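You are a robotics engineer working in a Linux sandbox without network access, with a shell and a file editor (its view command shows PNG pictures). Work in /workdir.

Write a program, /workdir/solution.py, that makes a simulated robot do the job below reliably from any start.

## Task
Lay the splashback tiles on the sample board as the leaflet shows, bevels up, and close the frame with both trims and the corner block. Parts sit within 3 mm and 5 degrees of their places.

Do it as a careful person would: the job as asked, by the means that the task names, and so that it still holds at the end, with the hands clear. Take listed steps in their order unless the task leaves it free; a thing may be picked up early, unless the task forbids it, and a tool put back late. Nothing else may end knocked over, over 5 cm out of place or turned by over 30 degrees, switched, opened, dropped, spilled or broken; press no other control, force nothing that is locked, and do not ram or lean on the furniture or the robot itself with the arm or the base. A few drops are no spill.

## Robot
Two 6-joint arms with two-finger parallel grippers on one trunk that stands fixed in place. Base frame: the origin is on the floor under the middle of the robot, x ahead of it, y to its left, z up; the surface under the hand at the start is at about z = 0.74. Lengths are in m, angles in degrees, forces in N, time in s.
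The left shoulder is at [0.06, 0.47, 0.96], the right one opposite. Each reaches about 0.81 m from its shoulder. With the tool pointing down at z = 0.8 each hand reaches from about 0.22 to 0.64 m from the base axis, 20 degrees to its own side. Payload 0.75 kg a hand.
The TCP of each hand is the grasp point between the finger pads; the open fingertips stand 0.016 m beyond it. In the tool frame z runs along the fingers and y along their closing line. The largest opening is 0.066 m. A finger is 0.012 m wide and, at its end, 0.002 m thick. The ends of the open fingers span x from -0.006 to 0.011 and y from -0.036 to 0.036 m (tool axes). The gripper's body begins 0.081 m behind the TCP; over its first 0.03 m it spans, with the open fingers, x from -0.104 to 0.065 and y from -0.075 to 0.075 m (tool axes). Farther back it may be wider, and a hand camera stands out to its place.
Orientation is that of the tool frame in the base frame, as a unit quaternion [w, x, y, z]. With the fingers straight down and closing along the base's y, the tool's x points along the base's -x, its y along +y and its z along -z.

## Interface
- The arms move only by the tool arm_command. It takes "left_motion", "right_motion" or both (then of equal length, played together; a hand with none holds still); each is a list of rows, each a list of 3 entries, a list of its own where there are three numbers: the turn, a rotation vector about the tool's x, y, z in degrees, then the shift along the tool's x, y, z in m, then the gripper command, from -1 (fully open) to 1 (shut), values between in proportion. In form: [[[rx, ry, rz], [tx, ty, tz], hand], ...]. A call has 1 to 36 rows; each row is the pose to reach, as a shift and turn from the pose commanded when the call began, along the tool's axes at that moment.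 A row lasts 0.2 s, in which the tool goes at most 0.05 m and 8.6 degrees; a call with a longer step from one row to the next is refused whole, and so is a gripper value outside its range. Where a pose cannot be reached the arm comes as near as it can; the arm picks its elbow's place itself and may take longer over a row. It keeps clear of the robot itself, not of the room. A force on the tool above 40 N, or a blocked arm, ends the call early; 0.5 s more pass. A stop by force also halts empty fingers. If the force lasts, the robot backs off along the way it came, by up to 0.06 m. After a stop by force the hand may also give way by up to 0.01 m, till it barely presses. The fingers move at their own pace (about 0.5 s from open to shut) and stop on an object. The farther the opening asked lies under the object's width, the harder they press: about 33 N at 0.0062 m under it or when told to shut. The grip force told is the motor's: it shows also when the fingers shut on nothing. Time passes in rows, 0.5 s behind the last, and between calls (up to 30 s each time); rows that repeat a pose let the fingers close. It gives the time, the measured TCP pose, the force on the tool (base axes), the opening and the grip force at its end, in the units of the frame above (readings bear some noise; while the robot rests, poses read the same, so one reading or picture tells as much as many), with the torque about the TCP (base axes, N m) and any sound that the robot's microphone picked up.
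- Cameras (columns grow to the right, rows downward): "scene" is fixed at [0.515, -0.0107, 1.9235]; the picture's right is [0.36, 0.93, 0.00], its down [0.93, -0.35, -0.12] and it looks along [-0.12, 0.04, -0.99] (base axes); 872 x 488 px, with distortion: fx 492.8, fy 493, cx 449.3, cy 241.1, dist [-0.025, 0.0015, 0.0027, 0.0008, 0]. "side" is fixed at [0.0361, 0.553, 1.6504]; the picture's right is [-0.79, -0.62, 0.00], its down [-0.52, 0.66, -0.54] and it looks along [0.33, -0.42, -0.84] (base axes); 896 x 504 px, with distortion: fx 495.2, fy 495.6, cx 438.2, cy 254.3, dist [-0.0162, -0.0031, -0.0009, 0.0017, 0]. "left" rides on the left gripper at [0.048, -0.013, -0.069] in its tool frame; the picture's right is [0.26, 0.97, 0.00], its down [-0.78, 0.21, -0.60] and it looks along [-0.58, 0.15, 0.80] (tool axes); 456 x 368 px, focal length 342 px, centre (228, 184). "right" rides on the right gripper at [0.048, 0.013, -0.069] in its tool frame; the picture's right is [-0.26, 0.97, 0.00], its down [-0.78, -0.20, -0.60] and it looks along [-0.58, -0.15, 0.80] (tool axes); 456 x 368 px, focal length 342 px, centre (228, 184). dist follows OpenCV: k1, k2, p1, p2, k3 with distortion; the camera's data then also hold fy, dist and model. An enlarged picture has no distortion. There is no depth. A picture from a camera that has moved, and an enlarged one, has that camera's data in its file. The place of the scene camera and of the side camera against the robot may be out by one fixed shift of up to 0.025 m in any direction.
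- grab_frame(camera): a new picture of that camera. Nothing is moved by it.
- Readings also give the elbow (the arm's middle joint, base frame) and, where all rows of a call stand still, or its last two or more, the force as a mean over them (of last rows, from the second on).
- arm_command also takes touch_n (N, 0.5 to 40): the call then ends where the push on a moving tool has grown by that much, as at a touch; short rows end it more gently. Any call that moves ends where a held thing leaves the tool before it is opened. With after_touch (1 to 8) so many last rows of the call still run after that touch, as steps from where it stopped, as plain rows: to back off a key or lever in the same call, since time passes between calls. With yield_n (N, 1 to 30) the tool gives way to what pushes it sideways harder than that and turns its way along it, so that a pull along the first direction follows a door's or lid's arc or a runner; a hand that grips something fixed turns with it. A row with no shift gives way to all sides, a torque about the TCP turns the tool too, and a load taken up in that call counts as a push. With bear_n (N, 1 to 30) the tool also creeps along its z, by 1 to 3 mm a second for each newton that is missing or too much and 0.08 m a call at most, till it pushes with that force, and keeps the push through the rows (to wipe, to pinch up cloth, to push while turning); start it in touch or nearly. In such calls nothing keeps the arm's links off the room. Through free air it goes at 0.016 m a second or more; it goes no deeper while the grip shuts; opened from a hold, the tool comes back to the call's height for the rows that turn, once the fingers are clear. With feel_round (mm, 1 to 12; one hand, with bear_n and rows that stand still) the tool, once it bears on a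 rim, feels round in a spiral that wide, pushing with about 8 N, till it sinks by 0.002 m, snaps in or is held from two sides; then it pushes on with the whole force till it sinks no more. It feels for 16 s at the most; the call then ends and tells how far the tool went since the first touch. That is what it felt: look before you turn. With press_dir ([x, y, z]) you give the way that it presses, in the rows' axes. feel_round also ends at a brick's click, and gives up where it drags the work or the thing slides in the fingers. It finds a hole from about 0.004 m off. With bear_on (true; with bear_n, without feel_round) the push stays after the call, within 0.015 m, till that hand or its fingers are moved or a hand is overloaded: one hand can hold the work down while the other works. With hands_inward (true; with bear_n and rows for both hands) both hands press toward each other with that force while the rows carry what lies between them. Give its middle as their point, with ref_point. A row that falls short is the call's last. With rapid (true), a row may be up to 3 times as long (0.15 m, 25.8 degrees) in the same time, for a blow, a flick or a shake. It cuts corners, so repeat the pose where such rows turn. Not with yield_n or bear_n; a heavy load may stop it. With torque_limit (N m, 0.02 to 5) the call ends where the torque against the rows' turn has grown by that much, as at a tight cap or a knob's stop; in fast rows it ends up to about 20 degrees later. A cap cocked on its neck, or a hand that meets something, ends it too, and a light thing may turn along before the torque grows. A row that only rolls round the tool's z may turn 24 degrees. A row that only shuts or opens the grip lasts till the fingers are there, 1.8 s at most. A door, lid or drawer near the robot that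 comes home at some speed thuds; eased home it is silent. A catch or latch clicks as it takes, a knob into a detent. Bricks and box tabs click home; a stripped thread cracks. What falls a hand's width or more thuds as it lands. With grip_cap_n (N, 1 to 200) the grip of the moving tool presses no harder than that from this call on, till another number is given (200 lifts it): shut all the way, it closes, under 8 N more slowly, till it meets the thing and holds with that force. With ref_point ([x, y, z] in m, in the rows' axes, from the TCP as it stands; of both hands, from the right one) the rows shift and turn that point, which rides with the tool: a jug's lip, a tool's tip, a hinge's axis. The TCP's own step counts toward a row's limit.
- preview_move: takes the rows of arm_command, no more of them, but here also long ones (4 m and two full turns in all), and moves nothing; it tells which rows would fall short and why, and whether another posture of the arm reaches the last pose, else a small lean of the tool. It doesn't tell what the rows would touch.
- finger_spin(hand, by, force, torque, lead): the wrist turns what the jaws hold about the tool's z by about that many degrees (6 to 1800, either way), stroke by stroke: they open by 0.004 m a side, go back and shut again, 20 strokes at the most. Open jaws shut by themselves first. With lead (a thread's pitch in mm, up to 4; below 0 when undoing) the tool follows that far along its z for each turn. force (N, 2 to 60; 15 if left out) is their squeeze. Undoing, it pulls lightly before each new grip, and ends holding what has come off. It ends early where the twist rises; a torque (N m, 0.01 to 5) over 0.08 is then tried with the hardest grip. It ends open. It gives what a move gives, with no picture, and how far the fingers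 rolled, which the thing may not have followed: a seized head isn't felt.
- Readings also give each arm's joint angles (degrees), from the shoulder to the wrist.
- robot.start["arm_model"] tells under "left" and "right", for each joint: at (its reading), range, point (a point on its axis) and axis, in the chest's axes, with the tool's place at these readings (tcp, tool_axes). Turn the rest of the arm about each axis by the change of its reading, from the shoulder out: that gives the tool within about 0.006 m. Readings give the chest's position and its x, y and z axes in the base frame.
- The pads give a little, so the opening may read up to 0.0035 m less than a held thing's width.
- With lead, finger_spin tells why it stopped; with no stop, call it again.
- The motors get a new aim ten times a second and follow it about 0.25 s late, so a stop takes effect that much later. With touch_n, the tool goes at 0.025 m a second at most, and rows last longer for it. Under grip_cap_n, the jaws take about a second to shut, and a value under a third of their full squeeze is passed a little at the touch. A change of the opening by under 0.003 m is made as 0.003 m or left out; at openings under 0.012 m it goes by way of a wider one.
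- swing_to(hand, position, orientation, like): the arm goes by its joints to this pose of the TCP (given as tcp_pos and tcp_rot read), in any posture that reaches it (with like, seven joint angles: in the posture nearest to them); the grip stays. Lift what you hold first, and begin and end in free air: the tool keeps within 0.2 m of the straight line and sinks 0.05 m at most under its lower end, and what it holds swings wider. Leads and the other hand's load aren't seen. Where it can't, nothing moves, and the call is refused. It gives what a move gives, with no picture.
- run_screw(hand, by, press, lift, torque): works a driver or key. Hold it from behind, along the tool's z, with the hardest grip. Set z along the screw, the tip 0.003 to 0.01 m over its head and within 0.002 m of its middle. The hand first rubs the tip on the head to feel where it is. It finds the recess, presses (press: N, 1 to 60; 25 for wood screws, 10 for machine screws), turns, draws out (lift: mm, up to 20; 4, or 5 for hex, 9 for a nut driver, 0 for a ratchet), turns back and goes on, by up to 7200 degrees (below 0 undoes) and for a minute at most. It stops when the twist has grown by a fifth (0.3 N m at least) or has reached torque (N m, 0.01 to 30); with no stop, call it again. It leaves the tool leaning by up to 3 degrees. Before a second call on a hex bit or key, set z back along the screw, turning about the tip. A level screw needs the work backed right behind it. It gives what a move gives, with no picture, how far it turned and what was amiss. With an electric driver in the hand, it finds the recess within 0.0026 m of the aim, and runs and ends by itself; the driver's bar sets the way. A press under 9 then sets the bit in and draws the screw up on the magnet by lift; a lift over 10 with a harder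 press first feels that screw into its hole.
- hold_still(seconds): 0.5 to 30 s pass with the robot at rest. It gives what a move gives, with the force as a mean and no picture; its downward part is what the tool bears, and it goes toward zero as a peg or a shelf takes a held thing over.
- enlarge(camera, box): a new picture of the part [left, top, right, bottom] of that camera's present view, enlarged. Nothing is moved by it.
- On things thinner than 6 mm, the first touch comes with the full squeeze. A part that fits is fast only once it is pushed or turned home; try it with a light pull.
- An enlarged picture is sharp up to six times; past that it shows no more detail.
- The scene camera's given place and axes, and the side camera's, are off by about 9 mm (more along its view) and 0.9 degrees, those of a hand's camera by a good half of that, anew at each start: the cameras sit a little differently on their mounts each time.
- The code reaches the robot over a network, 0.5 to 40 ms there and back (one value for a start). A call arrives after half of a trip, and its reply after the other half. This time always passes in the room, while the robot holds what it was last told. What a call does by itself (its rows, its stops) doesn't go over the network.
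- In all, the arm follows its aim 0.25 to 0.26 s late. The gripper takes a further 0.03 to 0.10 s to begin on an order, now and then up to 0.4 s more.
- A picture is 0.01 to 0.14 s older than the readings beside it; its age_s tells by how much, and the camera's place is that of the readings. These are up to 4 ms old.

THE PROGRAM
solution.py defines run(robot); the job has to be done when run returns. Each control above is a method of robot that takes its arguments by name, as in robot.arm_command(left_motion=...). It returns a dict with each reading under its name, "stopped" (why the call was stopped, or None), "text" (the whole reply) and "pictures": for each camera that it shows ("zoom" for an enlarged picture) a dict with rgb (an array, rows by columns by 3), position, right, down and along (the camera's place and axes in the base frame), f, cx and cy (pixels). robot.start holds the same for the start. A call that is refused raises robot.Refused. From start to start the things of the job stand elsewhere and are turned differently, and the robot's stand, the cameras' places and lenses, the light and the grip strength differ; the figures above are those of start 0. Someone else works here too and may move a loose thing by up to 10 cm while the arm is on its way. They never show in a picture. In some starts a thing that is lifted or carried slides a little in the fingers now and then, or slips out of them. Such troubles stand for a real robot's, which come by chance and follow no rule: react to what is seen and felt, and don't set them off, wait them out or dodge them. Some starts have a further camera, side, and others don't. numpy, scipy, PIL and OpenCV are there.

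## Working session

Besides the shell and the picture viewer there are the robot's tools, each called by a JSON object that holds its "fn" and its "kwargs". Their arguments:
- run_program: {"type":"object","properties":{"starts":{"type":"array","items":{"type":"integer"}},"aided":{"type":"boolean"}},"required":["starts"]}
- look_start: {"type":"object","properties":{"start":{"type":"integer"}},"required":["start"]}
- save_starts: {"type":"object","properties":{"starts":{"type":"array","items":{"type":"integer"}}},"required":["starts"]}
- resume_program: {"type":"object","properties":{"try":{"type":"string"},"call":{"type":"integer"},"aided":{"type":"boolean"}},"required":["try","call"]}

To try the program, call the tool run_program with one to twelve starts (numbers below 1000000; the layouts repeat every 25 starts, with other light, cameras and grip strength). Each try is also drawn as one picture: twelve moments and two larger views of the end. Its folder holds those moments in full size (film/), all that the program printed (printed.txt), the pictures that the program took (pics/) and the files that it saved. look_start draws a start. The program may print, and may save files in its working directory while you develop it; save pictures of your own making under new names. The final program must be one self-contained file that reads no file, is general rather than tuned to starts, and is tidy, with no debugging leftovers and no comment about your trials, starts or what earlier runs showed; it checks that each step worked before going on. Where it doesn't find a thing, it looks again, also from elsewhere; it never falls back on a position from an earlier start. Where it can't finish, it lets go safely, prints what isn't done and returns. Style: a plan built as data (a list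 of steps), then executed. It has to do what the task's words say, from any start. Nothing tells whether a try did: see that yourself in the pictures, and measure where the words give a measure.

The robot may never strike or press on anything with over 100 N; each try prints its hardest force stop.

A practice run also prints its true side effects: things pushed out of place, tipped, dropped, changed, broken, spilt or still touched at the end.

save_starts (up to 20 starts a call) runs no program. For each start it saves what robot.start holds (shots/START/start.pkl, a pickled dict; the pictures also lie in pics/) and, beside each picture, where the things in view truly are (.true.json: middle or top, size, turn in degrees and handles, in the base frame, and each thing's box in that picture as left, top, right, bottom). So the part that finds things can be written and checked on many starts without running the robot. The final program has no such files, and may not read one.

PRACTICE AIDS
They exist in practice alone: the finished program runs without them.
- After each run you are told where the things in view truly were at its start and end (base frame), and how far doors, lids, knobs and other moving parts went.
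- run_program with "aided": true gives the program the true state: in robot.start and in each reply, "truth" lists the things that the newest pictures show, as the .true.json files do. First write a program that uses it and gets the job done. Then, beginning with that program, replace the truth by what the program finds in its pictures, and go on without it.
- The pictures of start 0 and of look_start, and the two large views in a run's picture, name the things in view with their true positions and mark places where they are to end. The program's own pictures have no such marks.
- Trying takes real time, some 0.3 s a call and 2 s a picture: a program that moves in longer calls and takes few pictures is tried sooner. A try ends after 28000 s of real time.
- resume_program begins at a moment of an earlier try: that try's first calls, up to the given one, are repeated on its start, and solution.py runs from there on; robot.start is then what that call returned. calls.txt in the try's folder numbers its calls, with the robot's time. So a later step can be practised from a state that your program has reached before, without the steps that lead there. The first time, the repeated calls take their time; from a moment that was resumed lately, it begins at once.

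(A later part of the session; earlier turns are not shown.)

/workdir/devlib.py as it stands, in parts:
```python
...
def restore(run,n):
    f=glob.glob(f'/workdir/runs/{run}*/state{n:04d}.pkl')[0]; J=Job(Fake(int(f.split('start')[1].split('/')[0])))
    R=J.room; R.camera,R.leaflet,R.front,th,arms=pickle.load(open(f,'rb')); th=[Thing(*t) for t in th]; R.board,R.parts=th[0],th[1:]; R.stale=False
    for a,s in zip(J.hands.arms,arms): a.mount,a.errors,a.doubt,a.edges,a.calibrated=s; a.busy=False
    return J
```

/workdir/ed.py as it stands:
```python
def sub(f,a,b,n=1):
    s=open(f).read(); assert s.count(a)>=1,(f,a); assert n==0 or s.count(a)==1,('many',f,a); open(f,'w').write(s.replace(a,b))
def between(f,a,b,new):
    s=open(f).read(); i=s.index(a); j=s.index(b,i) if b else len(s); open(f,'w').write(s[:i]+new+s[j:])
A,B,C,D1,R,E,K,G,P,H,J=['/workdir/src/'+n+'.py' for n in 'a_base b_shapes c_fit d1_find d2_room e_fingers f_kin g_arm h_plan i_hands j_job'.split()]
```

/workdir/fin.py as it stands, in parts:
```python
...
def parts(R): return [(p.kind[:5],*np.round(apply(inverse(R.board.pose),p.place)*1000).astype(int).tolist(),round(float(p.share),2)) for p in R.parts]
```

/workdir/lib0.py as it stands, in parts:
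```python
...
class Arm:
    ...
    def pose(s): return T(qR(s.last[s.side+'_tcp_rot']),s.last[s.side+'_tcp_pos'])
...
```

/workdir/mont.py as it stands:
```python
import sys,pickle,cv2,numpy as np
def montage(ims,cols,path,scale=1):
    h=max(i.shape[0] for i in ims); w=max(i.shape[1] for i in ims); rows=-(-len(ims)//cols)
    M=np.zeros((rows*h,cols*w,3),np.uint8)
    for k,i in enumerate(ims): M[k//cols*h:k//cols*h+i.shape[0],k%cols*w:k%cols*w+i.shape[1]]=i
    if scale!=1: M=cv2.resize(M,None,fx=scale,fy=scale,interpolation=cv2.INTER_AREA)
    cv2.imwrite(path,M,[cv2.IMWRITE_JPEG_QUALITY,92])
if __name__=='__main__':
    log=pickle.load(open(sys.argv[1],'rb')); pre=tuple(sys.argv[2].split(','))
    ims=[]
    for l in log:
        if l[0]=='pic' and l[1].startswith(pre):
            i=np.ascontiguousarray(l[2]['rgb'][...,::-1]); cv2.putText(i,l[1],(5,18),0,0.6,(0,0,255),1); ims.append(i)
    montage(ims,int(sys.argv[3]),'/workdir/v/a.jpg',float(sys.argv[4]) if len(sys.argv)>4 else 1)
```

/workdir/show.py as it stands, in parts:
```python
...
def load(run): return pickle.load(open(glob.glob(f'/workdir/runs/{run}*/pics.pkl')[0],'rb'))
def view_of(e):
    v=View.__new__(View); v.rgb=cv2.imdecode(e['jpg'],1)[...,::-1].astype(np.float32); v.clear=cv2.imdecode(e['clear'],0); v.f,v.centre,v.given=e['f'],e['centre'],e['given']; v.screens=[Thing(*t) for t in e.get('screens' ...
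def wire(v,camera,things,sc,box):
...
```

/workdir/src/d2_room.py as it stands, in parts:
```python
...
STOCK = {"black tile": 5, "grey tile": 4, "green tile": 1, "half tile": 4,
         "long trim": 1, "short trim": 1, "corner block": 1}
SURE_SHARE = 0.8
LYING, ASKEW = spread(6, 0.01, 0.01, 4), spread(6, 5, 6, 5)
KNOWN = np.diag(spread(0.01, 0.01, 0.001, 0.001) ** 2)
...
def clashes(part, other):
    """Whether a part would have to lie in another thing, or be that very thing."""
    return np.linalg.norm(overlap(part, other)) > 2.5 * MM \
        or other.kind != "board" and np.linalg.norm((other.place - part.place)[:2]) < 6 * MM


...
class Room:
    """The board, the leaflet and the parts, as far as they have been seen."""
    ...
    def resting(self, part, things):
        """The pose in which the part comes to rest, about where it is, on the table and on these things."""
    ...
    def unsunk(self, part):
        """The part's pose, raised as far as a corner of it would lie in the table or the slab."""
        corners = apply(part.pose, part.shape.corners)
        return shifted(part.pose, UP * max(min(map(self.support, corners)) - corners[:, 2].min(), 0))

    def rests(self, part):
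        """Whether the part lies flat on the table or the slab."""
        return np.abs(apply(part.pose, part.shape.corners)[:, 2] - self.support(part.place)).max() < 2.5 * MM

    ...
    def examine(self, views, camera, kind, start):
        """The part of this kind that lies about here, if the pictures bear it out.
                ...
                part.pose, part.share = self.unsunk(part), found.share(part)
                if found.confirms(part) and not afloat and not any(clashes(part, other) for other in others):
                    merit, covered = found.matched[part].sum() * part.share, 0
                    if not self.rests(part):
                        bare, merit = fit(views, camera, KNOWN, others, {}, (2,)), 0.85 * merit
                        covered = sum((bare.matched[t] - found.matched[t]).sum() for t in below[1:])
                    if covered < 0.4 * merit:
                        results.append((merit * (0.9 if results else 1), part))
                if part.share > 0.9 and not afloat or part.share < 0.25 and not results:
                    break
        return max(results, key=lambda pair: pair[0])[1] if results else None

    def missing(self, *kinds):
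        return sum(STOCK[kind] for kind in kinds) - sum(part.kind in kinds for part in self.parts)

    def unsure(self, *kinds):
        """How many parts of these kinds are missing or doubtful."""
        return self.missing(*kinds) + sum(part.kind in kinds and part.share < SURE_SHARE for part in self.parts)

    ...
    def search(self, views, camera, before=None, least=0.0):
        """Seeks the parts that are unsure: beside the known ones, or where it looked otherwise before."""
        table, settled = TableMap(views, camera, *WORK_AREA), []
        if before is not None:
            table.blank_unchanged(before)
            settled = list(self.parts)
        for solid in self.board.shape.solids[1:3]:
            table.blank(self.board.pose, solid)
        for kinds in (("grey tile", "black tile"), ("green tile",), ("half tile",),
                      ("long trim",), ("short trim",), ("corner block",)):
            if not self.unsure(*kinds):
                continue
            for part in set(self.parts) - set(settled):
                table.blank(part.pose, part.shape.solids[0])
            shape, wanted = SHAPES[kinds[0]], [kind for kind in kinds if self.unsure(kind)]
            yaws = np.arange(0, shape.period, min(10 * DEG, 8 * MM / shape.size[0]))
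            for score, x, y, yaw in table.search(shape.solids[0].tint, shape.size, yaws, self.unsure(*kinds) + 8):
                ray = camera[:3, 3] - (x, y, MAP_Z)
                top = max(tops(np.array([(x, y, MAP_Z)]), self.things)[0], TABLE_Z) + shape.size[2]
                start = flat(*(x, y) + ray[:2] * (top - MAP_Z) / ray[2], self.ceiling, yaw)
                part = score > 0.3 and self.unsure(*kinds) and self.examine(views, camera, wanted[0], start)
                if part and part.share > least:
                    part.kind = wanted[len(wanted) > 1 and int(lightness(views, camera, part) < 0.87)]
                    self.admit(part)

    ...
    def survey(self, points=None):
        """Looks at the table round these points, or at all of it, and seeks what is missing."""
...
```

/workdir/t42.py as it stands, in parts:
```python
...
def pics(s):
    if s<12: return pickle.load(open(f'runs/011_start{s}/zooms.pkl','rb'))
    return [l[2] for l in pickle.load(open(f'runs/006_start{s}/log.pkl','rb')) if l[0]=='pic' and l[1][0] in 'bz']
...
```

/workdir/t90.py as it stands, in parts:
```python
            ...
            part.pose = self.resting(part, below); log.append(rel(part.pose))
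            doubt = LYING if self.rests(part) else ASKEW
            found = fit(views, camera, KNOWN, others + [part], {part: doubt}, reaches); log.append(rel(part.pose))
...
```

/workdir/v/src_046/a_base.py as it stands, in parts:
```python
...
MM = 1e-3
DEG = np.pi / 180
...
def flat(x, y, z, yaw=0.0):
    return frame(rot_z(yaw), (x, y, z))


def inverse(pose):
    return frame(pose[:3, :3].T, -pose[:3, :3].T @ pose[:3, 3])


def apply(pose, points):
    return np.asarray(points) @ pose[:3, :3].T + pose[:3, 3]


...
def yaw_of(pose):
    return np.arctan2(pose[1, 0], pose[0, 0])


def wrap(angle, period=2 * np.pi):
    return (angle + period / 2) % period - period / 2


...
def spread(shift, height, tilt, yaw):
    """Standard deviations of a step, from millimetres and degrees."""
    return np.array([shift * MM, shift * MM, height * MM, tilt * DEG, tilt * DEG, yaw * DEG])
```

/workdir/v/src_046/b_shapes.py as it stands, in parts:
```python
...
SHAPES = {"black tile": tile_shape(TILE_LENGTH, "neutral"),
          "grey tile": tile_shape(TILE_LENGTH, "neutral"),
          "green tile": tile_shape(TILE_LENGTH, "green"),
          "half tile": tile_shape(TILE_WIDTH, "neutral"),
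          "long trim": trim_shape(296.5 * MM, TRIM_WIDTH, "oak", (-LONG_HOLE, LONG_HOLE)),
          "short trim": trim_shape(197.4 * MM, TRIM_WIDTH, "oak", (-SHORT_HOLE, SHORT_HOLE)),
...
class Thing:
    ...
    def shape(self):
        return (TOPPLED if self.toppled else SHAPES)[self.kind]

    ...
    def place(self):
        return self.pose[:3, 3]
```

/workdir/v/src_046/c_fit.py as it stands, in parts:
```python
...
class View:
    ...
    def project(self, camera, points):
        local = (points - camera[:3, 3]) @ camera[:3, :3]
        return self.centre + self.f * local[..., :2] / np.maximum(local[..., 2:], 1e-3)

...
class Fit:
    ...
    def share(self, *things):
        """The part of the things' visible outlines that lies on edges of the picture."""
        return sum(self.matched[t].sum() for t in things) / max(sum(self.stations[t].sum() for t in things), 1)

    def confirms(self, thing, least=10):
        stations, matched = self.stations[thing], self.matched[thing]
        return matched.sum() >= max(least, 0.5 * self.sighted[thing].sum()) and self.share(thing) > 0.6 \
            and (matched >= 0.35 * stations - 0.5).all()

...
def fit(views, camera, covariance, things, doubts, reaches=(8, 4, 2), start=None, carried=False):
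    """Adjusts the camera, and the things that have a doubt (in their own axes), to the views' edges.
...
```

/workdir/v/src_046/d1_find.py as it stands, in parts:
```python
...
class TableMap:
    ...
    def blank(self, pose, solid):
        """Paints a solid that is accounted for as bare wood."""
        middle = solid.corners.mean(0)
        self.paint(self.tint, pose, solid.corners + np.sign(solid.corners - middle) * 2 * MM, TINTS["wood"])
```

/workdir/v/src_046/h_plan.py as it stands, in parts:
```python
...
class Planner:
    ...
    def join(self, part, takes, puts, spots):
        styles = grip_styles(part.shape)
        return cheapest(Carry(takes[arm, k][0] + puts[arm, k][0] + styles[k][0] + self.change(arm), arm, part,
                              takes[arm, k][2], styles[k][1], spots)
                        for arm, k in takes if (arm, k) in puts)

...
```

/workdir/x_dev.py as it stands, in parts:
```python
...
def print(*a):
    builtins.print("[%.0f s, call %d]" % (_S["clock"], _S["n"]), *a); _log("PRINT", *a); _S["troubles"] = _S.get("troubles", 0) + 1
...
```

```bash
cd /workdir; cat t80.py; cat t72.py; cat t79.py; cat t58.py; cat show.py | head -40; cat t84.py
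```

```text
# every survey in which a part was believed askew: forget it, examine again
from show import *
import sys
for d in sorted(glob.glob('runs/0[2-4]*_start*')):
    run=d[5:]
    if not os.path.exists(d+'/pics.pkl'): continue
    todo=[];last=set()
    for f in sorted(glob.glob(d+'/state*.pkl')):
        n=int(f[-8:-4])
        try: R=restore(run,n).room
        except Exception as e: break
        for k,p in enumerate(R.parts):
            key=(p.kind,*(p.place*50).round())
            if not R.rests(p) and not p.shape.holes and key not in last: last.add(key); todo.append((n,k))
    if not todo: continue
    L=load(run)
    for n,k in todo[:3]:
        R=restore(run,n).room; p=R.parts.pop(k); views=[view_of(e) for e in L if e['tag']=='survey' and e['n']==n]
        DBG.clear(); r=R.examine(views,R.camera,p.kind,p.pose)
        print(run,n,p.kind,(p.place/MM).round(),'found' if r else 'NONE',DBG[:3],flush=True)
# forget parts of a cached full survey, and seek them again without memory
from show import *
import time
rng=np.random.default_rng(int(sys.argv[1])); N=bad=0; t0=time.time()
for c in sorted(glob.glob('v/sv_03*.pkl'),reverse=True)[int(sys.argv[1])::2]:
    run=c[5:-4]; S=pickle.load(open(c,'rb'))
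    if run=='036_start188' or len(S)<3 or time.time()-t0>520: continue
    for n in rng.choice(sorted(S),3,replace=False):
        views=[view_of(e) for e in S[n]]; R=restore(run,n).room
        if R.missing(*STOCK): continue
        R.memory=TableMap(views,R.camera,*WORK_AREA).rgb; R.photograph=lambda *a:views
        loose=[p for p in R.parts if R.support(p.place)==TABLE_Z] or R.parts
        out=[p for p in dict.fromkeys([loose[k] for k in rng.choice(len(loose),2)]+[R.parts[rng.integers(17)]])]
        for p in out: R.parts.remove(p); R.lost+=[p]*int(R.support(p.place)>TABLE_Z)
        R.survey()
        for p in out:
            N+=1; d=min((np.linalg.norm(q.place-p.place) for q in R.parts if q.kind==p.kind),default=9)
            if d>1.5*MM: bad+=1; print(run,n,p.kind,(p.place*1000).round(),'d %.1f'%(d/MM),'missing',R.missing(p.kind),[(q.kind,(q.place*1000).round().tolist(),round(float(q.share),2)) for q in R.parts if q.share<0.82],flush=True)
print(N,'forgotten',bad,'not found again')
from devlib import *
import sys,time
rng=np.random.default_rng(0)
V=len(sys.argv)>1 and sys.argv[1]=='v'
S={}
def note(k,v=1): S[k]=S.get(k,0)+v
def follow(self,path,opening=None,free=True):
    path=np.array(path); note('calls'); note('rows',len(path))
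    over=np.maximum(JOINT_LOW-path,path-JOINT_HIGH).max(0)/DEG
    if over.max()>1.0: S.setdefault('over',[]).append((int(over.argmax()),round(over.max(),1)))
    if opening is not None: self.opening=opening; self.width=opening
    if J.room.leaflet is not None and len(path):
        G=lambda q:min(J.room.headroom(apply(self.tool_at(q),J.hands.outline(self))),body_gap(self,q,J.hands.outline(self))); h=min(G(q) for q in path); S['head']=min(S.get('head',999),round(h*1e3))
        bx=min(np.max([0.185-p[:,0],p[:,1]+0.54,-0.73-p[:,1],p[:,2]-0.15],0).min() for p in (apply(inverse(J.room.board.pose)@self.tool_at(q),J.hands.outline(self)) for q in path)); S['box']=min(S.get('box',999),round(bx*1e3))
        if False:
            import traceback
            k=int(np.argmin([np.max([0.185-p[:,0],p[:,1]+0.54,-0.73-p[:,1],p[:,2]-0.15],0).min() for p in (apply(inverse(J.room.board.pose)@self.tool_at(q),J.hands.outline(self)) for q in path)]))
            p=apply(inverse(J.room.board.pose)@self.tool_at(path[k]),J.hands.outline(self)); i=np.max([0.185-p[:,0],p[:,1]+0.54,-0.73-p[:,1],p[:,2]-0.15],0).argmin()
            print('   !! box',round(bx*1e3),self.side,[f.name for f in traceback.extract_stack()[-6:-1]],k,len(path),p[i].round(3),i,round(G(path[k])*1e3))
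        if h<2*MM and V:
            import traceback
            print('   !! head',round(h*1e3),self.side,[f.name for f in traceback.extract_stack()[-6:-1]],'load',self.load and self.load.kind,'from',self.tool[:3,3].round(3),'to',self.tool_at(path[-1])[:3,3].round(3),'ends',[round(1e3*G(q)) for q in (self.q,path[-1])])
    self.q=np.clip(path[-1],JOINT_LOW-DEG,JOINT_HIGH+0.6*DEG); self.aim=self.q
Arm.follow=follow; Arm.settle=lambda *a,**k:None
def fingers(self,o): self.opening=o; self.width=o+9*MM if self.load is None and o<self.width else o; note('calls')
Arm.set_fingers=fingers
def swing(self,q): self.q=self.aim=q; note('calls')
Arm.swing=swing
def look(self,arm,part=None,guesses=(),rough=False):
    note('looks')
    if part:
        part.pose=guesses[0][0].copy()
        c=arm.tool@arm.mount; l=apply(inverse(c),part.place); px=342*l[:2]/l[2]
        if part is not arm.load and (abs(px[0])>170 or abs(px[1])>150): S.setdefault('offview',[]).append((part.kind,px.round().tolist()))
    return True
Hands.look=look; Room.refine=lambda *a:None; Hands.picture=lambda *a:None
fit_mount=lambda shots,m:(m,1.0)
import devlib; devlib.fit_mount=fit_mount
class NoFit:
    def refutes(s,p): return False
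devlib.fit=lambda *a,**k:NoFit(); Hands.glance=lambda *a:(None,(None,None,None)); Arm.rock=lambda *a:None; Arm.nudge=lambda *a:None
def survey(self,points=None): self.stale=False; note('surveys' if points is None else 'views')
Room.survey=survey
_carry,_push,_bear,_put=Hands.carry,Hands.push,Hands.bear_on,Hands.put
def tiltof(R): return round(np.degrees(np.arccos(min(1,-R[2,2]))))
def carry(self,plan):
    note('relay' if len(plan.spots)==1 and not plan.spots[0].drop else 'carry'); p0=plan.part.place.copy(); _carry(self,plan)
    if not plan.spots[0].drop: plan.part.pose=plan.part.pose@flat(*rng.normal(0,0.7*MM,2),0,rng.normal(0,0.5*DEG))
    S['maxcost']=max(S.get('maxcost',0),round(float(plan.cost),1))
    if V: print('  carry',plan.arm.side,plan.part.kind,(p0[:2]*1e3).round(),'->',(apply(inverse(J.room.board.pose),plan.part.place)[:2]*1e3).round(1),'cost %.1f'%plan.cost,'tilt',tiltof(plan.grip),'off',round(apply(plan.grip,TIP)[0]*1e3))
def push(self,stroke,ahead,expected):
    tile=stroke.part; note('push'); _push(self,stroke,ahead,expected); tile.pose=shifted(tile.pose@flat(*rng.normal(0,0.4*MM,2),0,rng.normal(0,0.4*DEG)),ahead*rng.normal(0,0.7*MM))
    for a,b in 6*list(itertools.permutations([t for t in J.room.things if t is J.room.board or np.linalg.norm(t.place-tile.place)<0.12],2)):
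        if a is not J.room.board: a.pose=shifted(a.pose,overlap(a,b)/2)
    S['pushcost']=max(S.get('pushcost',0),round(float(stroke.cost),1))
    if V: print('    push',stroke.arm.side,(stroke.shift[:2]*1e3).round(1),'cost %.1f'%stroke.cost,'tilt',tiltof(stroke.start),'lean %.2f flat %.2f'%(stroke.start[:3,2]@ahead,stroke.start[:3,0]@ahead))
def bear(self,stroke):
    r=_bear(self,stroke)
    if np.abs(stroke.shift[:2]).max()>0:
        note('drag'); p=min(J.room.parts,key=lambda t:t.shape.solids[0].depth(apply(inverse(t.pose),apply(stroke.start,TIP)))*-1)
        if V: print('  drag',p.kind,p.place[:2].round(3),stroke.shift.round(3),tiltof(stroke.start))
    return 0.0
Hands.carry,Hands.push,Hands.bear_on=carry,push,bear

def scatter(part,near,lo,hi,anywhere):
    R=J.room
    for _ in range(40):
        p=near+heading(rng.uniform(0,7))*rng.uniform(lo,hi); lv=R.support(p)
        pose=flat(p[0],p[1],lv,yaw_of(part.pose)+anywhere*rng.normal(0,0.6))
        c=apply(pose,part.shape.corners)
        if (anywhere or lv==TABLE_Z) and c[:,0].min()>R.front-0.01 and min(np.hypot(*(p-s)[:2]) for s in SHOULDERS.values())<0.735 and all(R.support(k)==lv for k in c) and J.planner.gap(part,pose)>(0.5*MM if anywhere else 6*MM):
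            part.pose=pose; return True
    return False
_inspect=Hands.inspect
def inspect(self,arm,part,rot):
    if rng.random()<0.04:
        loose=[p for p in J.room.parts if J.aside(p)]
        p=part if rng.random()<0.5 or not loose else loose[rng.integers(len(loose))]
        if J.aside(p) and scatter(p,p.place,0.04,0.1,False):
            note('moved')
            if V: print('   moved',p.kind,p.place[:2])
            if p is part: raise Trouble('sim moved')
    _inspect(self,arm,part,rot)
def put(self,arm,spots):
    if rng.random()<SLIP:
        part=arm.load; u=rng.random()
        if scatter(part,part.place*(1-u)+spots[0].pose[:3,3]*u,0,0.02,True):
            note('slips'); arm.load=None
            if V: print('   slip',part.kind,part.place[:2])
            raise Trouble('sim slip')
    _put(self,arm,spots)
Hands.inspect,Hands.put=inspect,put
import builtins
def print(*a,**k):
    if isinstance(a[0],str) and a[0].startswith(('Trouble','While')):
        if 'sim ' not in a[0]: S.setdefault('troubles',[]).append(a[0][9:])
        if not V: return
    builtins.print(*a,**k)
devlib.print=print

def rerest(p):
    R=J.room; below=[t for t in R.things if t is not p and (t is R.board or t.place[2]<p.place[2]-1.5*MM)]
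    p.pose=R.resting(p,below)
    if R.rests(p): p.pose=R.levelled(p.pose)
def survey(self,points=None):
    self.stale=False
    for p in sorted(self.parts,key=lambda p:p.place[2]):
        if not self.rests(p) and not J.settled(p): rerest(p)
Room.survey=survey
def look(self,arm,part=None,guesses=(),rough=False):
    if part: part.pose=(guesses[0][0] if part is arm.load or J.room.rests(part) else part.pose).copy()
    return True
Hands.look=look
def put(self,arm,spots):
    if rng.random()<0.13 and S.get('slips',0)<4:
        part=arm.load; old=part.pose
        for _ in range(6):
            u=rng.random(); p=old[:3,3]*(1-u)+spots[0].pose[:3,3]*u+np.r_[rng.normal(0,0.012,2),0]+0.06*np.sin(np.pi*u)*heading(arm.bearing(old[:3,3]))*rng.random()
            part.pose=flat(p[0],p[1],0.79,yaw_of(old)+u*wrap(yaw_of(spots[0].pose)-yaw_of(old),np.pi)+rng.normal(0,0.3)); rerest(part)
            if not J.room.rests(part) and part.pose[2,2]>0.9: break
        if part.pose[2,2]>0.9 and apply(part.pose,part.shape.corners)[:,0].min()>J.room.front-0.01 and not any(clashes(part,o) for o in J.room.things if o is not part):
            note('slips'); note('askew',int(not J.room.rests(part))); arm.load=None
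            if V: print('   slip',part.kind,part.place/MM,tiltof(-part.pose))
            raise Trouble('sim slip')
        part.pose=old
    _put(self,arm,spots)
Hands.put=put
for seed in [int(a) for a in sys.argv[1+V:]]:
    s=seed%25; rng=np.random.default_rng(seed); SLIP=0.15*(rng.random()<0.4)
    S.clear(); J=Job(Fake(s)); leaf,th=pickle.load(open(f'v/room{s}.pkl','rb')); th=[Thing(*t) for t in th]
    if s==16: th[-1].pose=flat(0.4,-0.55,TABLE_Z)
    sh=np.r_[rng.uniform(-22,22,2),0]*MM; snap=np.r_[np.round((th[0].place[:2]-(0.0145,0.0))/0.05)*0.05+(0.0145,-0.0015),0]-th[0].place*(1,1,0)
    for t in th: t.pose=shifted(t.pose,sh+snap)
    leaf=shifted(leaf,sh+snap)
    for a in J.hands.arms: a.errors[:6]=rng.normal(0,[0.8,0.4,0.4,1.8,1.8,1.8])*DEG; a.errors[6:9]=sh+np.r_[rng.normal(0,3,2),0]*MM
    R=J.room; R.leaflet,R.board,R.parts=leaf,th[0],th[1:]; R.clutter=[Prism(apply(R.board.pose@flat(0.265,-0.635,0,-8*DEG),np.c_[rectangle(0,0,0.09,0.135),np.zeros(4)])[:,:2],0,0.9,'neutral')]; R.front=min(apply(t.pose,t.shape.corners)[:,0].min() for t in th)
    t0=time.time(); ok=all(J.do(st) for st in PLAN); J.let_go()
    for k in ('surveys','rows','box','looks','views'): S.pop(k,0)
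    print(seed,'OK' if ok and not J.unfinished(SLOTS) else 'FAIL','t %.0f'%(time.time()-t0),str(S).replace("'","")[:330],flush=True)
    if not ok: pickle.dump((R.camera,R.leaflet,R.front,[(t.kind,t.pose,t.toppled) for t in R.things],[(a.mount,a.errors,a.doubt,a.edges,a.calibrated) for a in J.hands.arms],R.clutter),open(f'v/fail{seed}.pkl','wb'))
    if ok and J.unfinished(SLOTS):
        print('UNFIN',[(k,[ (J.misfit(p,J.place(sl)).mean(0)/MM).round(1) for p in R.parts if J.fills(p,sl,9*MM)]) for k,sl in enumerate(SLOTS)])
        pickle.dump((R.camera,R.leaflet,R.front,[(t.kind,t.pose,t.toppled) for t in R.things],[(a.mount,a.errors,a.doubt,a.edges,a.calibrated) for a in J.hands.arms],R.clutter),open(f'v/fail{seed}.pkl','wb'))
# regression on cached surveys: first survey from scratch, and recheck of later full surveys
from show import *
import sys,time
mode=sys.argv[1]; seen=set()
for c in sorted(glob.glob('v/sv_*.pkl'),reverse=True)[int(sys.argv[2])::int(sys.argv[3])]:
    run=c[5:-4]; s=int(run.split('start')[1])
    if len(sys.argv)>4 and not any(a in run for a in sys.argv[4:]): continue
    S=pickle.load(open(c,'rb'))
    if not S: continue
    for n in sorted(S)[:1] if mode=='first' else sorted(S)[1:]:
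        es=S[n]; views=[view_of(e) for e in es]; old=[Thing(*t) for t in es[0]['after']]
        if mode=='first':
            if s in seen: continue
            seen.add(s); R=Room(Fake(s)); R.camera=es[0]['given'].copy()
            for v in views: v.clear[:]=1
            R.photograph=lambda *a:views; R.survey()
            T=R.board.pose@inverse(old[0].pose)
        else:
            R=restore(run,n).room; R.recheck(views); T=np.eye(4)
            if R.missing(*STOCK): R.search(views,R.camera)
        out=[]
        for p in R.parts:
            d,o=min(((np.linalg.norm((T@o.pose)[:3,3]-p.place),o) for o in old if o.kind==p.kind),key=lambda x:x[0],default=(9,None))
            a=o and abs(wrap(yaw_of(T@o.pose)-yaw_of(p.pose),p.shape.period))/DEG
            if d>0.6*MM or a>(4 if p.kind=='corner block' else 0.8) or p.toppled or not R.rests(p): out.append('%s d %.1f a %.1f %s%s'%(p.kind,d/MM,a or 0,'TOPPLED'*p.toppled,'' if R.rests(p) else 'ASKEW'))
        f=fit(views,R.camera,KNOWN,R.things,{},(2,)); low=[(p.kind,round(float(f.share(p)),2)) for p in R.parts if f.share(p)<0.75 or not f.confirms(p)]
        miss=[k for k in STOCK if R.missing(k)]
        print(run,n,'ok' if not(out or low or miss) else (out,'low',low,'missing',miss),flush=True)
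# python3 show.py rundir i j k ...  -> v/a.jpg  (overlay of logged looks; suffix b = before fit, r = raw)
from devlib import *
import sys
def load(run): return pickle.load(open(glob.glob(f'/workdir/runs/{run}*/pics.pkl')[0],'rb'))
def view_of(e):
    v=View.__new__(View); v.rgb=cv2.imdecode(e['jpg'],1)[...,::-1].astype(np.float32); v.clear=cv2.imdecode(e['clear'],0); v.f,v.centre,v.given=e['f'],e['centre'],e['given']; v.screens=[Thing(*t) for t in e.get('screens',[])]; return v
def wire(v,camera,things,sc,box):
    x0,y0,x1,y1=box
    im=cv2.resize(np.ascontiguousarray(v.rgb[y0:y1,x0:x1,::-1]).astype(np.uint8),None,fx=sc,fy=sc,interpolation=cv2.INTER_CUBIC)
    for k,t in enumerate(things):
        for s in t.shape.solids:
            for j in (1,2):
                P=s.points[:,j]
                if np.isnan(P).any(): continue
                for p in v.project(camera,apply(t.pose,P)):
                    cv2.circle(im,tuple(np.int32(np.round(((p-(x0,y0)+0.5)*sc-0.5)*16)).tolist()),18,[(0,255,255),(0,255,0),(0,0,255),(255,255,0),(255,0,255)][k%5],-1,cv2.LINE_AA,4)
    return im
if __name__=='__main__':
    L=load(sys.argv[1]); ims=[]
    for a in sys.argv[2:]:
        e=L[int(a.rstrip('br'))]; v=view_of(e); b=a.endswith('b')
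        sc=(1.5 if len(sys.argv)<7 else 1) if v.rgb.shape[1]<500 else 0.8
        if a.endswith('r'): im=cv2.resize(v.rgb[...,::-1].astype(np.uint8),None,fx=sc,fy=sc,interpolation=cv2.INTER_CUBIC)
        else: im=overlay(v,e['camera0' if b else 'camera'],[Thing(*t) for t in e['before' if b else 'after']],2,sc)
        cv2.putText(im,a+' '+e['tag'],(4,16),0,0.55,(0,255,255),1); ims.append(im)
    h=max(i.shape[0] for i in ims); w=max(i.shape[1] for i in ims); c=min(len(ims),max(1,1400//w))
    ims=[np.pad(i,((0,h-i.shape[0]),(0,w-i.shape[1]),(0,0))) for i in ims]; ims+=[ims[0]*0]*(-len(ims)%c)
    cv2.imwrite('v/a.jpg',np.vstack([np.hstack(ims[k:k+c]) for k in range(0,len(ims),c)]),[1,88])
from fin import *
import devlib
run='046_start218'; Z=zooms(run)
F=Fake(218); F.start['pictures']['scene']=pic(run,0)
J=Job(F); R=J.room; R.camera,R.leaflet,R.front,th=pickle.load(open('v/r218.pkl','rb')); th=[Thing(*t) for t in th]; R.board=th[0]
R.parts=[Thing(s.kind,J.place(s,(1.3*MM,0.5*MM if k!=13 else -4*MM))) for k,s in enumerate(SLOTS[:14]) if k!=12]+[t for t in th if t.shape.holes]
for z in [z for z in Z if 560<=z[0]<694]:
    views=[View(pic(run,n)) for n in z]
    for v in views: R.mask(v,R.camera)
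    T=TableMap(views,R.camera,*WORK_AREA)
    if R.memory is None: R.memory=T.rgb
    else: R.memory[T.known]=T.rgb[T.known]
R.recheck(views); print(parts(R))
ex=Room.examine
def examine(s,views,camera,kind,start):
    r=ex(s,views,camera,kind,start); print('  ex',kind,(apply(inverse(R.board.pose),start[:3,3])/MM).round(),round(yaw_of(start)/DEG),'->',r and ((apply(inverse(R.board.pose),r.place)/MM).round(),round(r.share,2))); return r
Room.examine=examine
for z in [z for z in Z if z[0] in (694,720)]:
    look_with(R,run,z); R.survey(); print(parts(R),R.missing(*STOCK))
```

```bash
cd /workdir; cat > t91.py <<'EOF'
# real cases in which a part was believed askew: forget it, examine again
from show import *
import sys
if not os.path.exists('v/askew.pkl'):
    C=[]
    for d in sorted(glob.glob('runs/0[2-4]*_start*')):
        run=d[5:]
        if not os.path.exists(d+'/pics.pkl'): continue
        todo=[];last=set()
        for f in sorted(glob.glob(d+'/state*.pkl')):
            n=int(f[-8:-4])
            try: R=restore(run,n).room
            except Exception as e: break
            for k,p in enumerate(R.parts):
                key=(p.kind,*(p.place*50).round())
                if not R.rests(p) and key not in last and (not p.shape.holes or abs(p.pose[2,2])<0.999 or p.place[2]>0.76): last.add(key); todo.append((n,k))
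        if not todo: continue
        L=load(run)
        for n,k in todo[:3]: C.append((run,n,k,[e for e in L if e['tag']=='survey' and e['n']==n]))
    pickle.dump(C,open('v/askew.pkl','wb'))
for run,n,k,es in pickle.load(open('v/askew.pkl','rb')):
    R=restore(run,n).room; p=R.parts.pop(k); views=[view_of(e) for e in es]
    rs=[R.examine(views,R.camera,p.kind,s) for s in (p.pose,flat(*p.place[:2],R.ceiling,yaw_of(p.pose)))]
    print(run,n,p.kind,(apply(inverse(R.board.pose),p.place)/MM).round(),'tilt %.0f'%np.degrees(np.arccos(min(1,p.pose[2,2]))),[r and '%.1f %.2f t%.0f'%(np.linalg.norm(r.place-p.place)/MM,r.share,np.degrees(np.arccos(min(1,r.pose[2,2])))) for r in rs],flush=True)
EOF
python3 t91.py
```

```text
024_start102 359 half tile [-100. -344.    5.] tilt 11 [None, None]
024_start110 513 green tile [-140. -145.   16.] tilt 5 ['0.9 1.00 t5', '0.9 1.00 t5']
024_start110 959 half tile [ -75. -272.   17.] tilt 11 ['5.4 1.00 t0', '5.4 1.00 t0']
026_start102 63 corner block [-202. -305.   18.] tilt 45 ['2.2 0.94 t62', '2.2 0.94 t62']
026_start37 65 corner block [-203. -307.   18.] tilt 44 ['9.9 1.00 t0', '9.9 1.00 t0']
027_start108 239 short trim [ -20. -375.    6.] tilt 4 ['1.0 0.99 t4', '1.0 0.99 t4']
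033_start123 330 half tile [ -96. -341.    6.] tilt 11 ['0.3 0.95 t11', '0.3 0.95 t11']
034_start134 1078 half tile [-166.  -25.   15.] tilt 7 ['8.8 1.00 t0', '8.8 1.00 t0']
036_start179 73 black tile [-44. -41.  19.] tilt 10 ['1.7 0.94 t10', '1.7 0.94 t10']
037_start176 188 black tile [-204.  -82.   17.] tilt 8 ['0.1 0.97 t8', '0.1 0.97 t8']
037_start188 1007 corner block [-207. -310.   19.] tilt 60 [None, None]
037_start188 1260 corner block [-226. -303.    7.] tilt 59 [None, '3.1 0.90 t59']
041_start16 70 black tile [-142. -429.    4.] tilt 14 ['2.8 0.96 t14', '2.8 0.96 t14']
042_start16 632 half tile [-183. -295.   19.] tilt 20 ['0.3 0.90 t20', '0.3 0.90 t20']
044_start16 85 black tile [-26. -50.  21.] tilt 2 [None, None]
044_start16 280 black tile [-28. -54.  22.] tilt 1 [None, None]
045_start212 704 grey tile [-218.   74.    7.] tilt 8 ['0.0 0.99 t8', '0.0 0.99 t8']
045_start214 122 black tile [-31. -41.  18.] tilt 10 ['1.0 0.98 t10', '1.0 0.98 t10']
```

```bash
cd /workdir; python3 - <<'EOF'
from ed import *
sub(R,"doubt = LYING if self.rests(part) else ASKEW","doubt = LYING if self.rests(part) else PROPPED")
sub(R,"LYING, ASKEW = spread(6, 0.01, 0.01, 4), spread(6, 5, 6, 5)","LYING, PROPPED, ASKEW = spread(6, 0.01, 0.01, 4), spread(6, 0.5, 1, 5), spread(6, 5, 6, 5)")
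EOF
cat > t92.py <<'EOF'
from show import *
import devlib,sys
devlib.PROPPED=spread(6,float(sys.argv[1]),float(sys.argv[2]),5)
out=[]
for run,n,k,es in pickle.load(open('v/askew.pkl','rb')):
    R=restore(run,n).room; p=R.parts.pop(k); views=[view_of(e) for e in es]
    r=R.examine(views,R.camera,p.kind,flat(*p.place[:2],R.ceiling,yaw_of(p.pose)))
    out.append(run[9:]+':'+('%.0f/%.2f'%(np.linalg.norm(r.place-p.place)/MM,r.share) if r else 'NONE'))
print(sys.argv[1:],' '.join(out)); out=[]
for f in sorted(glob.glob('v/drops/*.pkl')):
    run,n,kind,pose,views,memory=pickle.load(open(f,'rb')); R=restore(run,n).room
    r=R.examine(views,R.camera,kind,flat(*pose[:2,3]+0.002,R.ceiling,yaw_of(pose)+0.04))
    if not r or np.linalg.norm(r.place-pose[:3,3])>3*MM: out.append(f[12:-4]+':'+('%.0f/%.2f'%(np.linalg.norm(r.place-pose[:3,3])/MM,r.share) if r else 'NONE'))
print(' '.join(out))
EOF
(python3 t92.py 0.01 0.01 > v/d1.txt; python3 t92.py 0.5 2 >> v/d1.txt) & (python3 t92.py 0.5 0.7 > v/d2.txt; python3 t92.py 0.5 6 >> v/d2.txt); wait; cat v/d1.txt v/d2.txt
```

```text
['0.01', '0.01'] 102:NONE 110:0/1.00 110:5/1.00 102:2/1.00 37:10/1.00 108:0/0.99 123:1/0.95 134:9/1.00 179:1/0.97 176:0/0.98 188:5/0.83 188:3/0.95 16:2/0.96 16:1/0.89 16:NONE 16:NONE 212:1/0.99 214:2/0.98
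1_18:NONE
['0.5', '2'] 102:NONE 110:0/1.00 110:5/1.00 102:3/0.94 37:10/1.00 108:1/0.99 123:1/0.95 134:9/1.00 179:0/0.96 176:0/0.97 188:1/0.69 188:3/1.00 16:3/0.96 16:1/0.90 16:NONE 16:NONE 212:1/0.99 214:2/0.98
1_18:NONE 2_11:NONE 2_7:NONE
['0.5', '0.7'] 102:NONE 110:0/1.00 110:5/1.00 102:4/0.94 37:10/1.00 108:1/0.99 123:1/0.95 134:9/1.00 179:1/0.97 176:0/0.97 188:0/0.71 188:3/0.95 16:2/0.96 16:1/0.90 16:NONE 16:NONE 212:0/0.99 214:2/0.98
1_18:NONE
['0.5', '6'] 102:NONE 110:1/1.00 110:5/1.00 102:2/0.94 37:10/1.00 108:1/0.99 123:0/0.95 134:9/1.00 179:2/0.96 176:1/0.97 188:1/0.72 188:6/0.93 16:3/0.96 16:1/0.90 16:NONE 16:NONE 212:1/0.99 214:2/0.98
1_18:NONE 2_11:NONE 2_13:NONE 2_4:5/0.97
```

```bash
cd /workdir; python3 - <<'EOF'
from ed import *
sub(R,"LYING, PROPPED, ASKEW = spread(6, 0.01, 0.01, 4), spread(6, 0.5, 1, 5), spread(6, 5, 6, 5)","LYING, ASKEW = spread(6, 0.01, 0.01, 4), spread(6, 5, 6, 5)")
sub(R,"""                    doubt = LYING if self.rests(part) else PROPPED
                    found = fit(views, camera, KNOWN, others + [part], {part: doubt}, reaches)
                afloat = np.abs(apply(part.pose - self.resting(part, below), part.shape.corners)[:, 2]).max() > 5 * MM
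                part.pose, part.share = self.unsunk(part), found.share(part)
                if found.confirms(part) and not afloat and not any(clashes(part, other) for other in others):
""","""                    found = fit(views, camera, KNOWN, others + [part], {part: LYING}, reaches)
                part.share = found.share(part)
                if found.confirms(part) and not any(clashes(part, other) for other in others):
""")
sub(R,"if part.share > 0.9 and not afloat or part.share < 0.25 and not results:","if part.share > 0.9 or part.share < 0.25 and not results:")
EOF
grep -n unsunk src/*.py
cat > t93.py <<'EOF'
from show import *
ims=[]
for run,n,k,es in pickle.load(open('v/askew.pkl','rb')):
    R=restore(run,n).room; p=R.parts.pop(k); views=[view_of(e) for e in es]
    r=R.examine(views,R.camera,p.kind,flat(*p.place[:2],R.ceiling,yaw_of(p.pose)))
    v=max(views,key=lambda v:-np.linalg.norm(v.project(R.camera,p.place)-np.array(v.clear.shape[::-1])/2)); c=np.clip(v.project(R.camera,p.place).astype(int),60,np.array(v.clear.shape[::-1])-60)
    im=wire(v,R.camera,[r] if r else [],2,(c[0]-60,c[1]-60,c[0]+60,c[1]+60)); cv2.putText(im,run+(' %.2f'%r.share if r else ' NONE'),(2,12),0,0.45,(0,0,255),1); ims.append(im)
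cv2.imwrite('v/a.jpg',np.vstack([np.hstack(ims[k:k+6]) for k in range(0,18,6)]))
EOF
python3 t93.py
```

```text
src/d2_room.py:175:    def unsunk(self, part):
```

View /workdir/v/a.jpg

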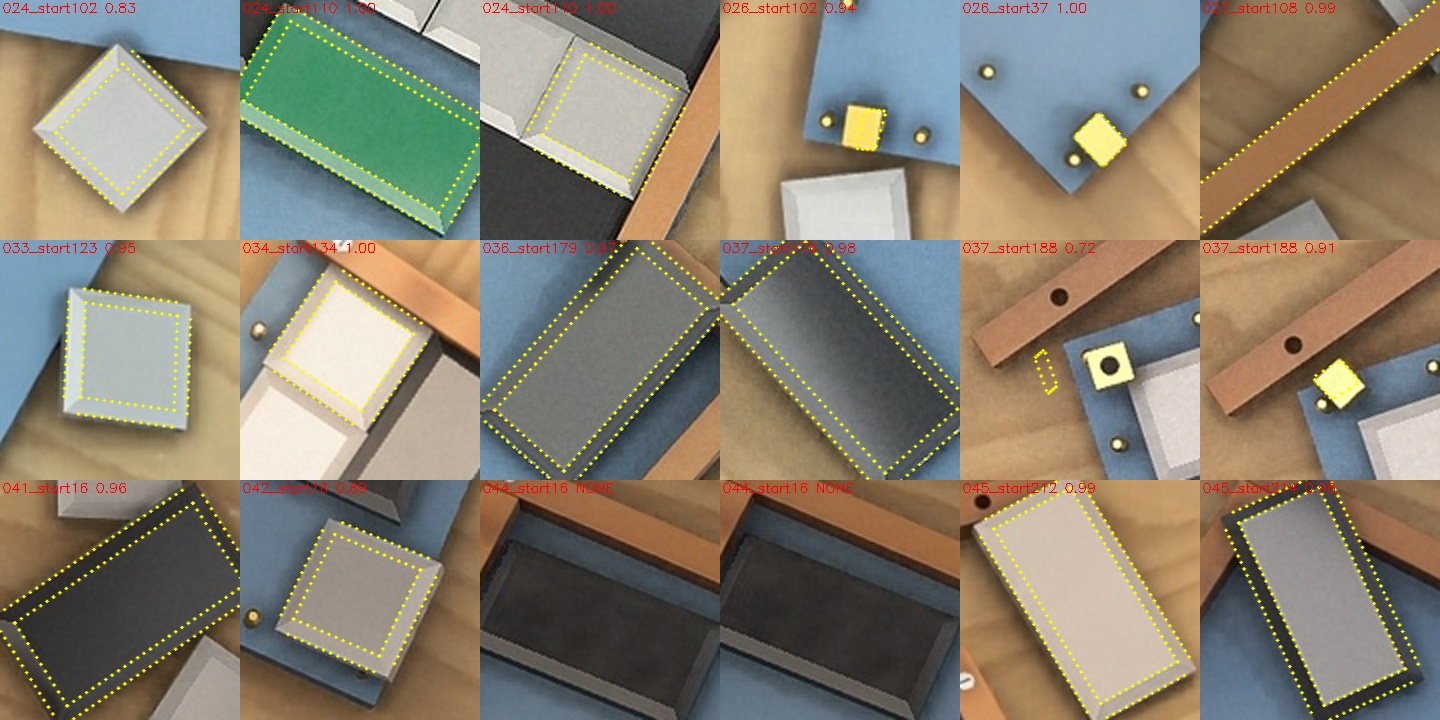

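```bash
cd /workdir; python3 - <<'EOF'
from ed import *
between(R,"    def unsunk(self, part):","    def rests(self, part):","")
sub(R,"""                part.share = found.share(part)
                if found.confirms(part) and not any(clashes(part, other) for other in others):
""","""                part.share, steep = found.share(part), part.pose[2, 2] < 0.7
                if found.confirms(part) and not steep and not any(clashes(part, other) for other in others):
""")
sub(R,"if part.share > 0.9 or part.share < 0.25 and not results:","if part.share > 0.9 and not steep or part.share < 0.25 and not results:")
sub(R,"""        for solid in self.board.shape.solids[1:3]:
            table.blank(self.board.pose, solid)
        for kinds""","""        for kinds""")
sub(R,"""            shape, wanted = SHAPES[kinds[0]], [kind for kind in kinds if self.unsure(kind)]
""","""            shape, wanted = SHAPES[kinds[0]], [kind for kind in kinds if self.unsure(kind)]
            for solid in self.board.shape.solids[1:3] if shape.holes else ():
                table.blank(self.board.pose, solid)
""")
EOF
sed -n 168,180p src/d2_room.py
cat > t94.py <<'EOF'
# full survey on the saved painted cases
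from show import *
import sys,time
fs=sorted(glob.glob('v/drops/*.pkl'))[int(sys.argv[1])::int(sys.argv[2])]; bad=0
if len(sys.argv)>3: fs=[f'v/drops/drop{a}.pkl' for a in sys.argv[3:]]
ex=Room.examine; LOG=[]
def examine(s,views,camera,kind,start):
    r=ex(s,views,camera,kind,start); rel=lambda p:(apply(inverse(pose),p[:3,3])/MM).round().astype(int).tolist()+[round(wrap(yaw_of(p)-yaw_of(pose),SHAPES[kind].period)/DEG)]
    LOG.append((kind[:5],rel(start),r and (rel(r.pose),round(float(r.share),2)))); return r
Room.examine=examine
for f in fs:
    run,n,kind,pose,views,memory=pickle.load(open(f,'rb')); R=restore(run,n).room; R.memory=memory; R.photograph=lambda *a:views
    old=list(R.parts); STOCK[kind]+=1; t1=time.time(); LOG.clear(); R.survey()
    d=min(np.linalg.norm(q.place-pose[:3,3]) for q in R.parts if q.kind==kind)
    lost=[p.kind for p in old if min((np.linalg.norm(q.place-p.place) for q in R.parts if q.kind==p.kind),default=9)>2.5*MM]
    if d>5*MM or lost: bad+=1; print(f[12:-4],kind,'d %.0f'%(d/MM),'missing',R.missing(*STOCK),'lost',lost,'t %.0f'%(time.time()-t1),[l for l in LOG if l[2] or np.abs(l[1][:2]).max()<40][:4],flush=True)
    STOCK[kind]-=1
print(len(fs),'cases',bad,'bad')
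EOF
python3 t94.py 0 2 > v/d1.txt & python3 t94.py 1 2 > v/d2.txt; wait; cat v/d1.txt v/d2.txt
```

```text
        along, across, height = linprog([0, 0, 1], -(points + UP), -heights, bounds=(None, None)).x
        return level @ frame(rot_y(-np.arctan(along)) @ rot_x(np.arctan(across)), height * UP)

    def levelled(self, pose):
        """The pose laid flat on the table or the slab."""
        return flat(*pose[:2, 3], self.support(pose[:3, 3]), yaw_of(pose))

    def rests(self, part):
        """Whether the part lies flat on the table or the slab."""
        return np.abs(apply(part.pose, part.shape.corners)[:, 2] - self.support(part.place)).max() < 2.5 * MM

    @property
    def ceiling(self):
1_1 black tile d 24 missing 1 lost [] t 13 [('black', [7, -8, 15, 18], None), ('black', [-21, -4, -11, -17], ([-21, -4, -11, -17], 0.71)), ('black', [7, -8, 15, 18], None)]
1_15 black tile d 45 missing 1 lost [] t 7 [('black', [4, -6, 18, -4], None), ('black', [4, -6, 18, -4], None)]
2_2 black tile d 44 missing 1 lost [] t 10 [('black', [-1, 12, 18, 12], None), ('black', [-1, 12, 18, 12], None)]
2_8 grey tile d 58 missing 1 lost [] t 11 [('grey ', [2, 4, 16, -1], None), ('grey ', [2, 4, 16, -1], None)]
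19 cases 4 bad
1_18 grey tile d 11 missing 0 lost [] t 6 [('grey ', [1, 2, 18, 0], None), ('grey ', [1, 2, 18, 0], None), ('grey ', [-605, 225, 18, 87], ([-608, 229, -21, 89], 0.86))]
1_21 grey tile d 16 missing 1 lost [] t 17 [('grey ', [-33, 2, 18, 85], None), ('grey ', [-13, -4, -10, 3], ([-13, -2, -9, 0], 0.97)), ('grey ', [-33, 2, 18, 85], None)]
1_8 black tile d 22 missing 1 lost [] t 11 [('black', [-5, 9, 18, 3], None), ('black', [-5, 9, 18, 3], None)]
2_11 half tile d 29 missing 1 lost [] t 5 [('half ', [3, 3, 15, 4], None), ('half ', [3, 3, 15, 4], None)]
19 cases 4 bad
```

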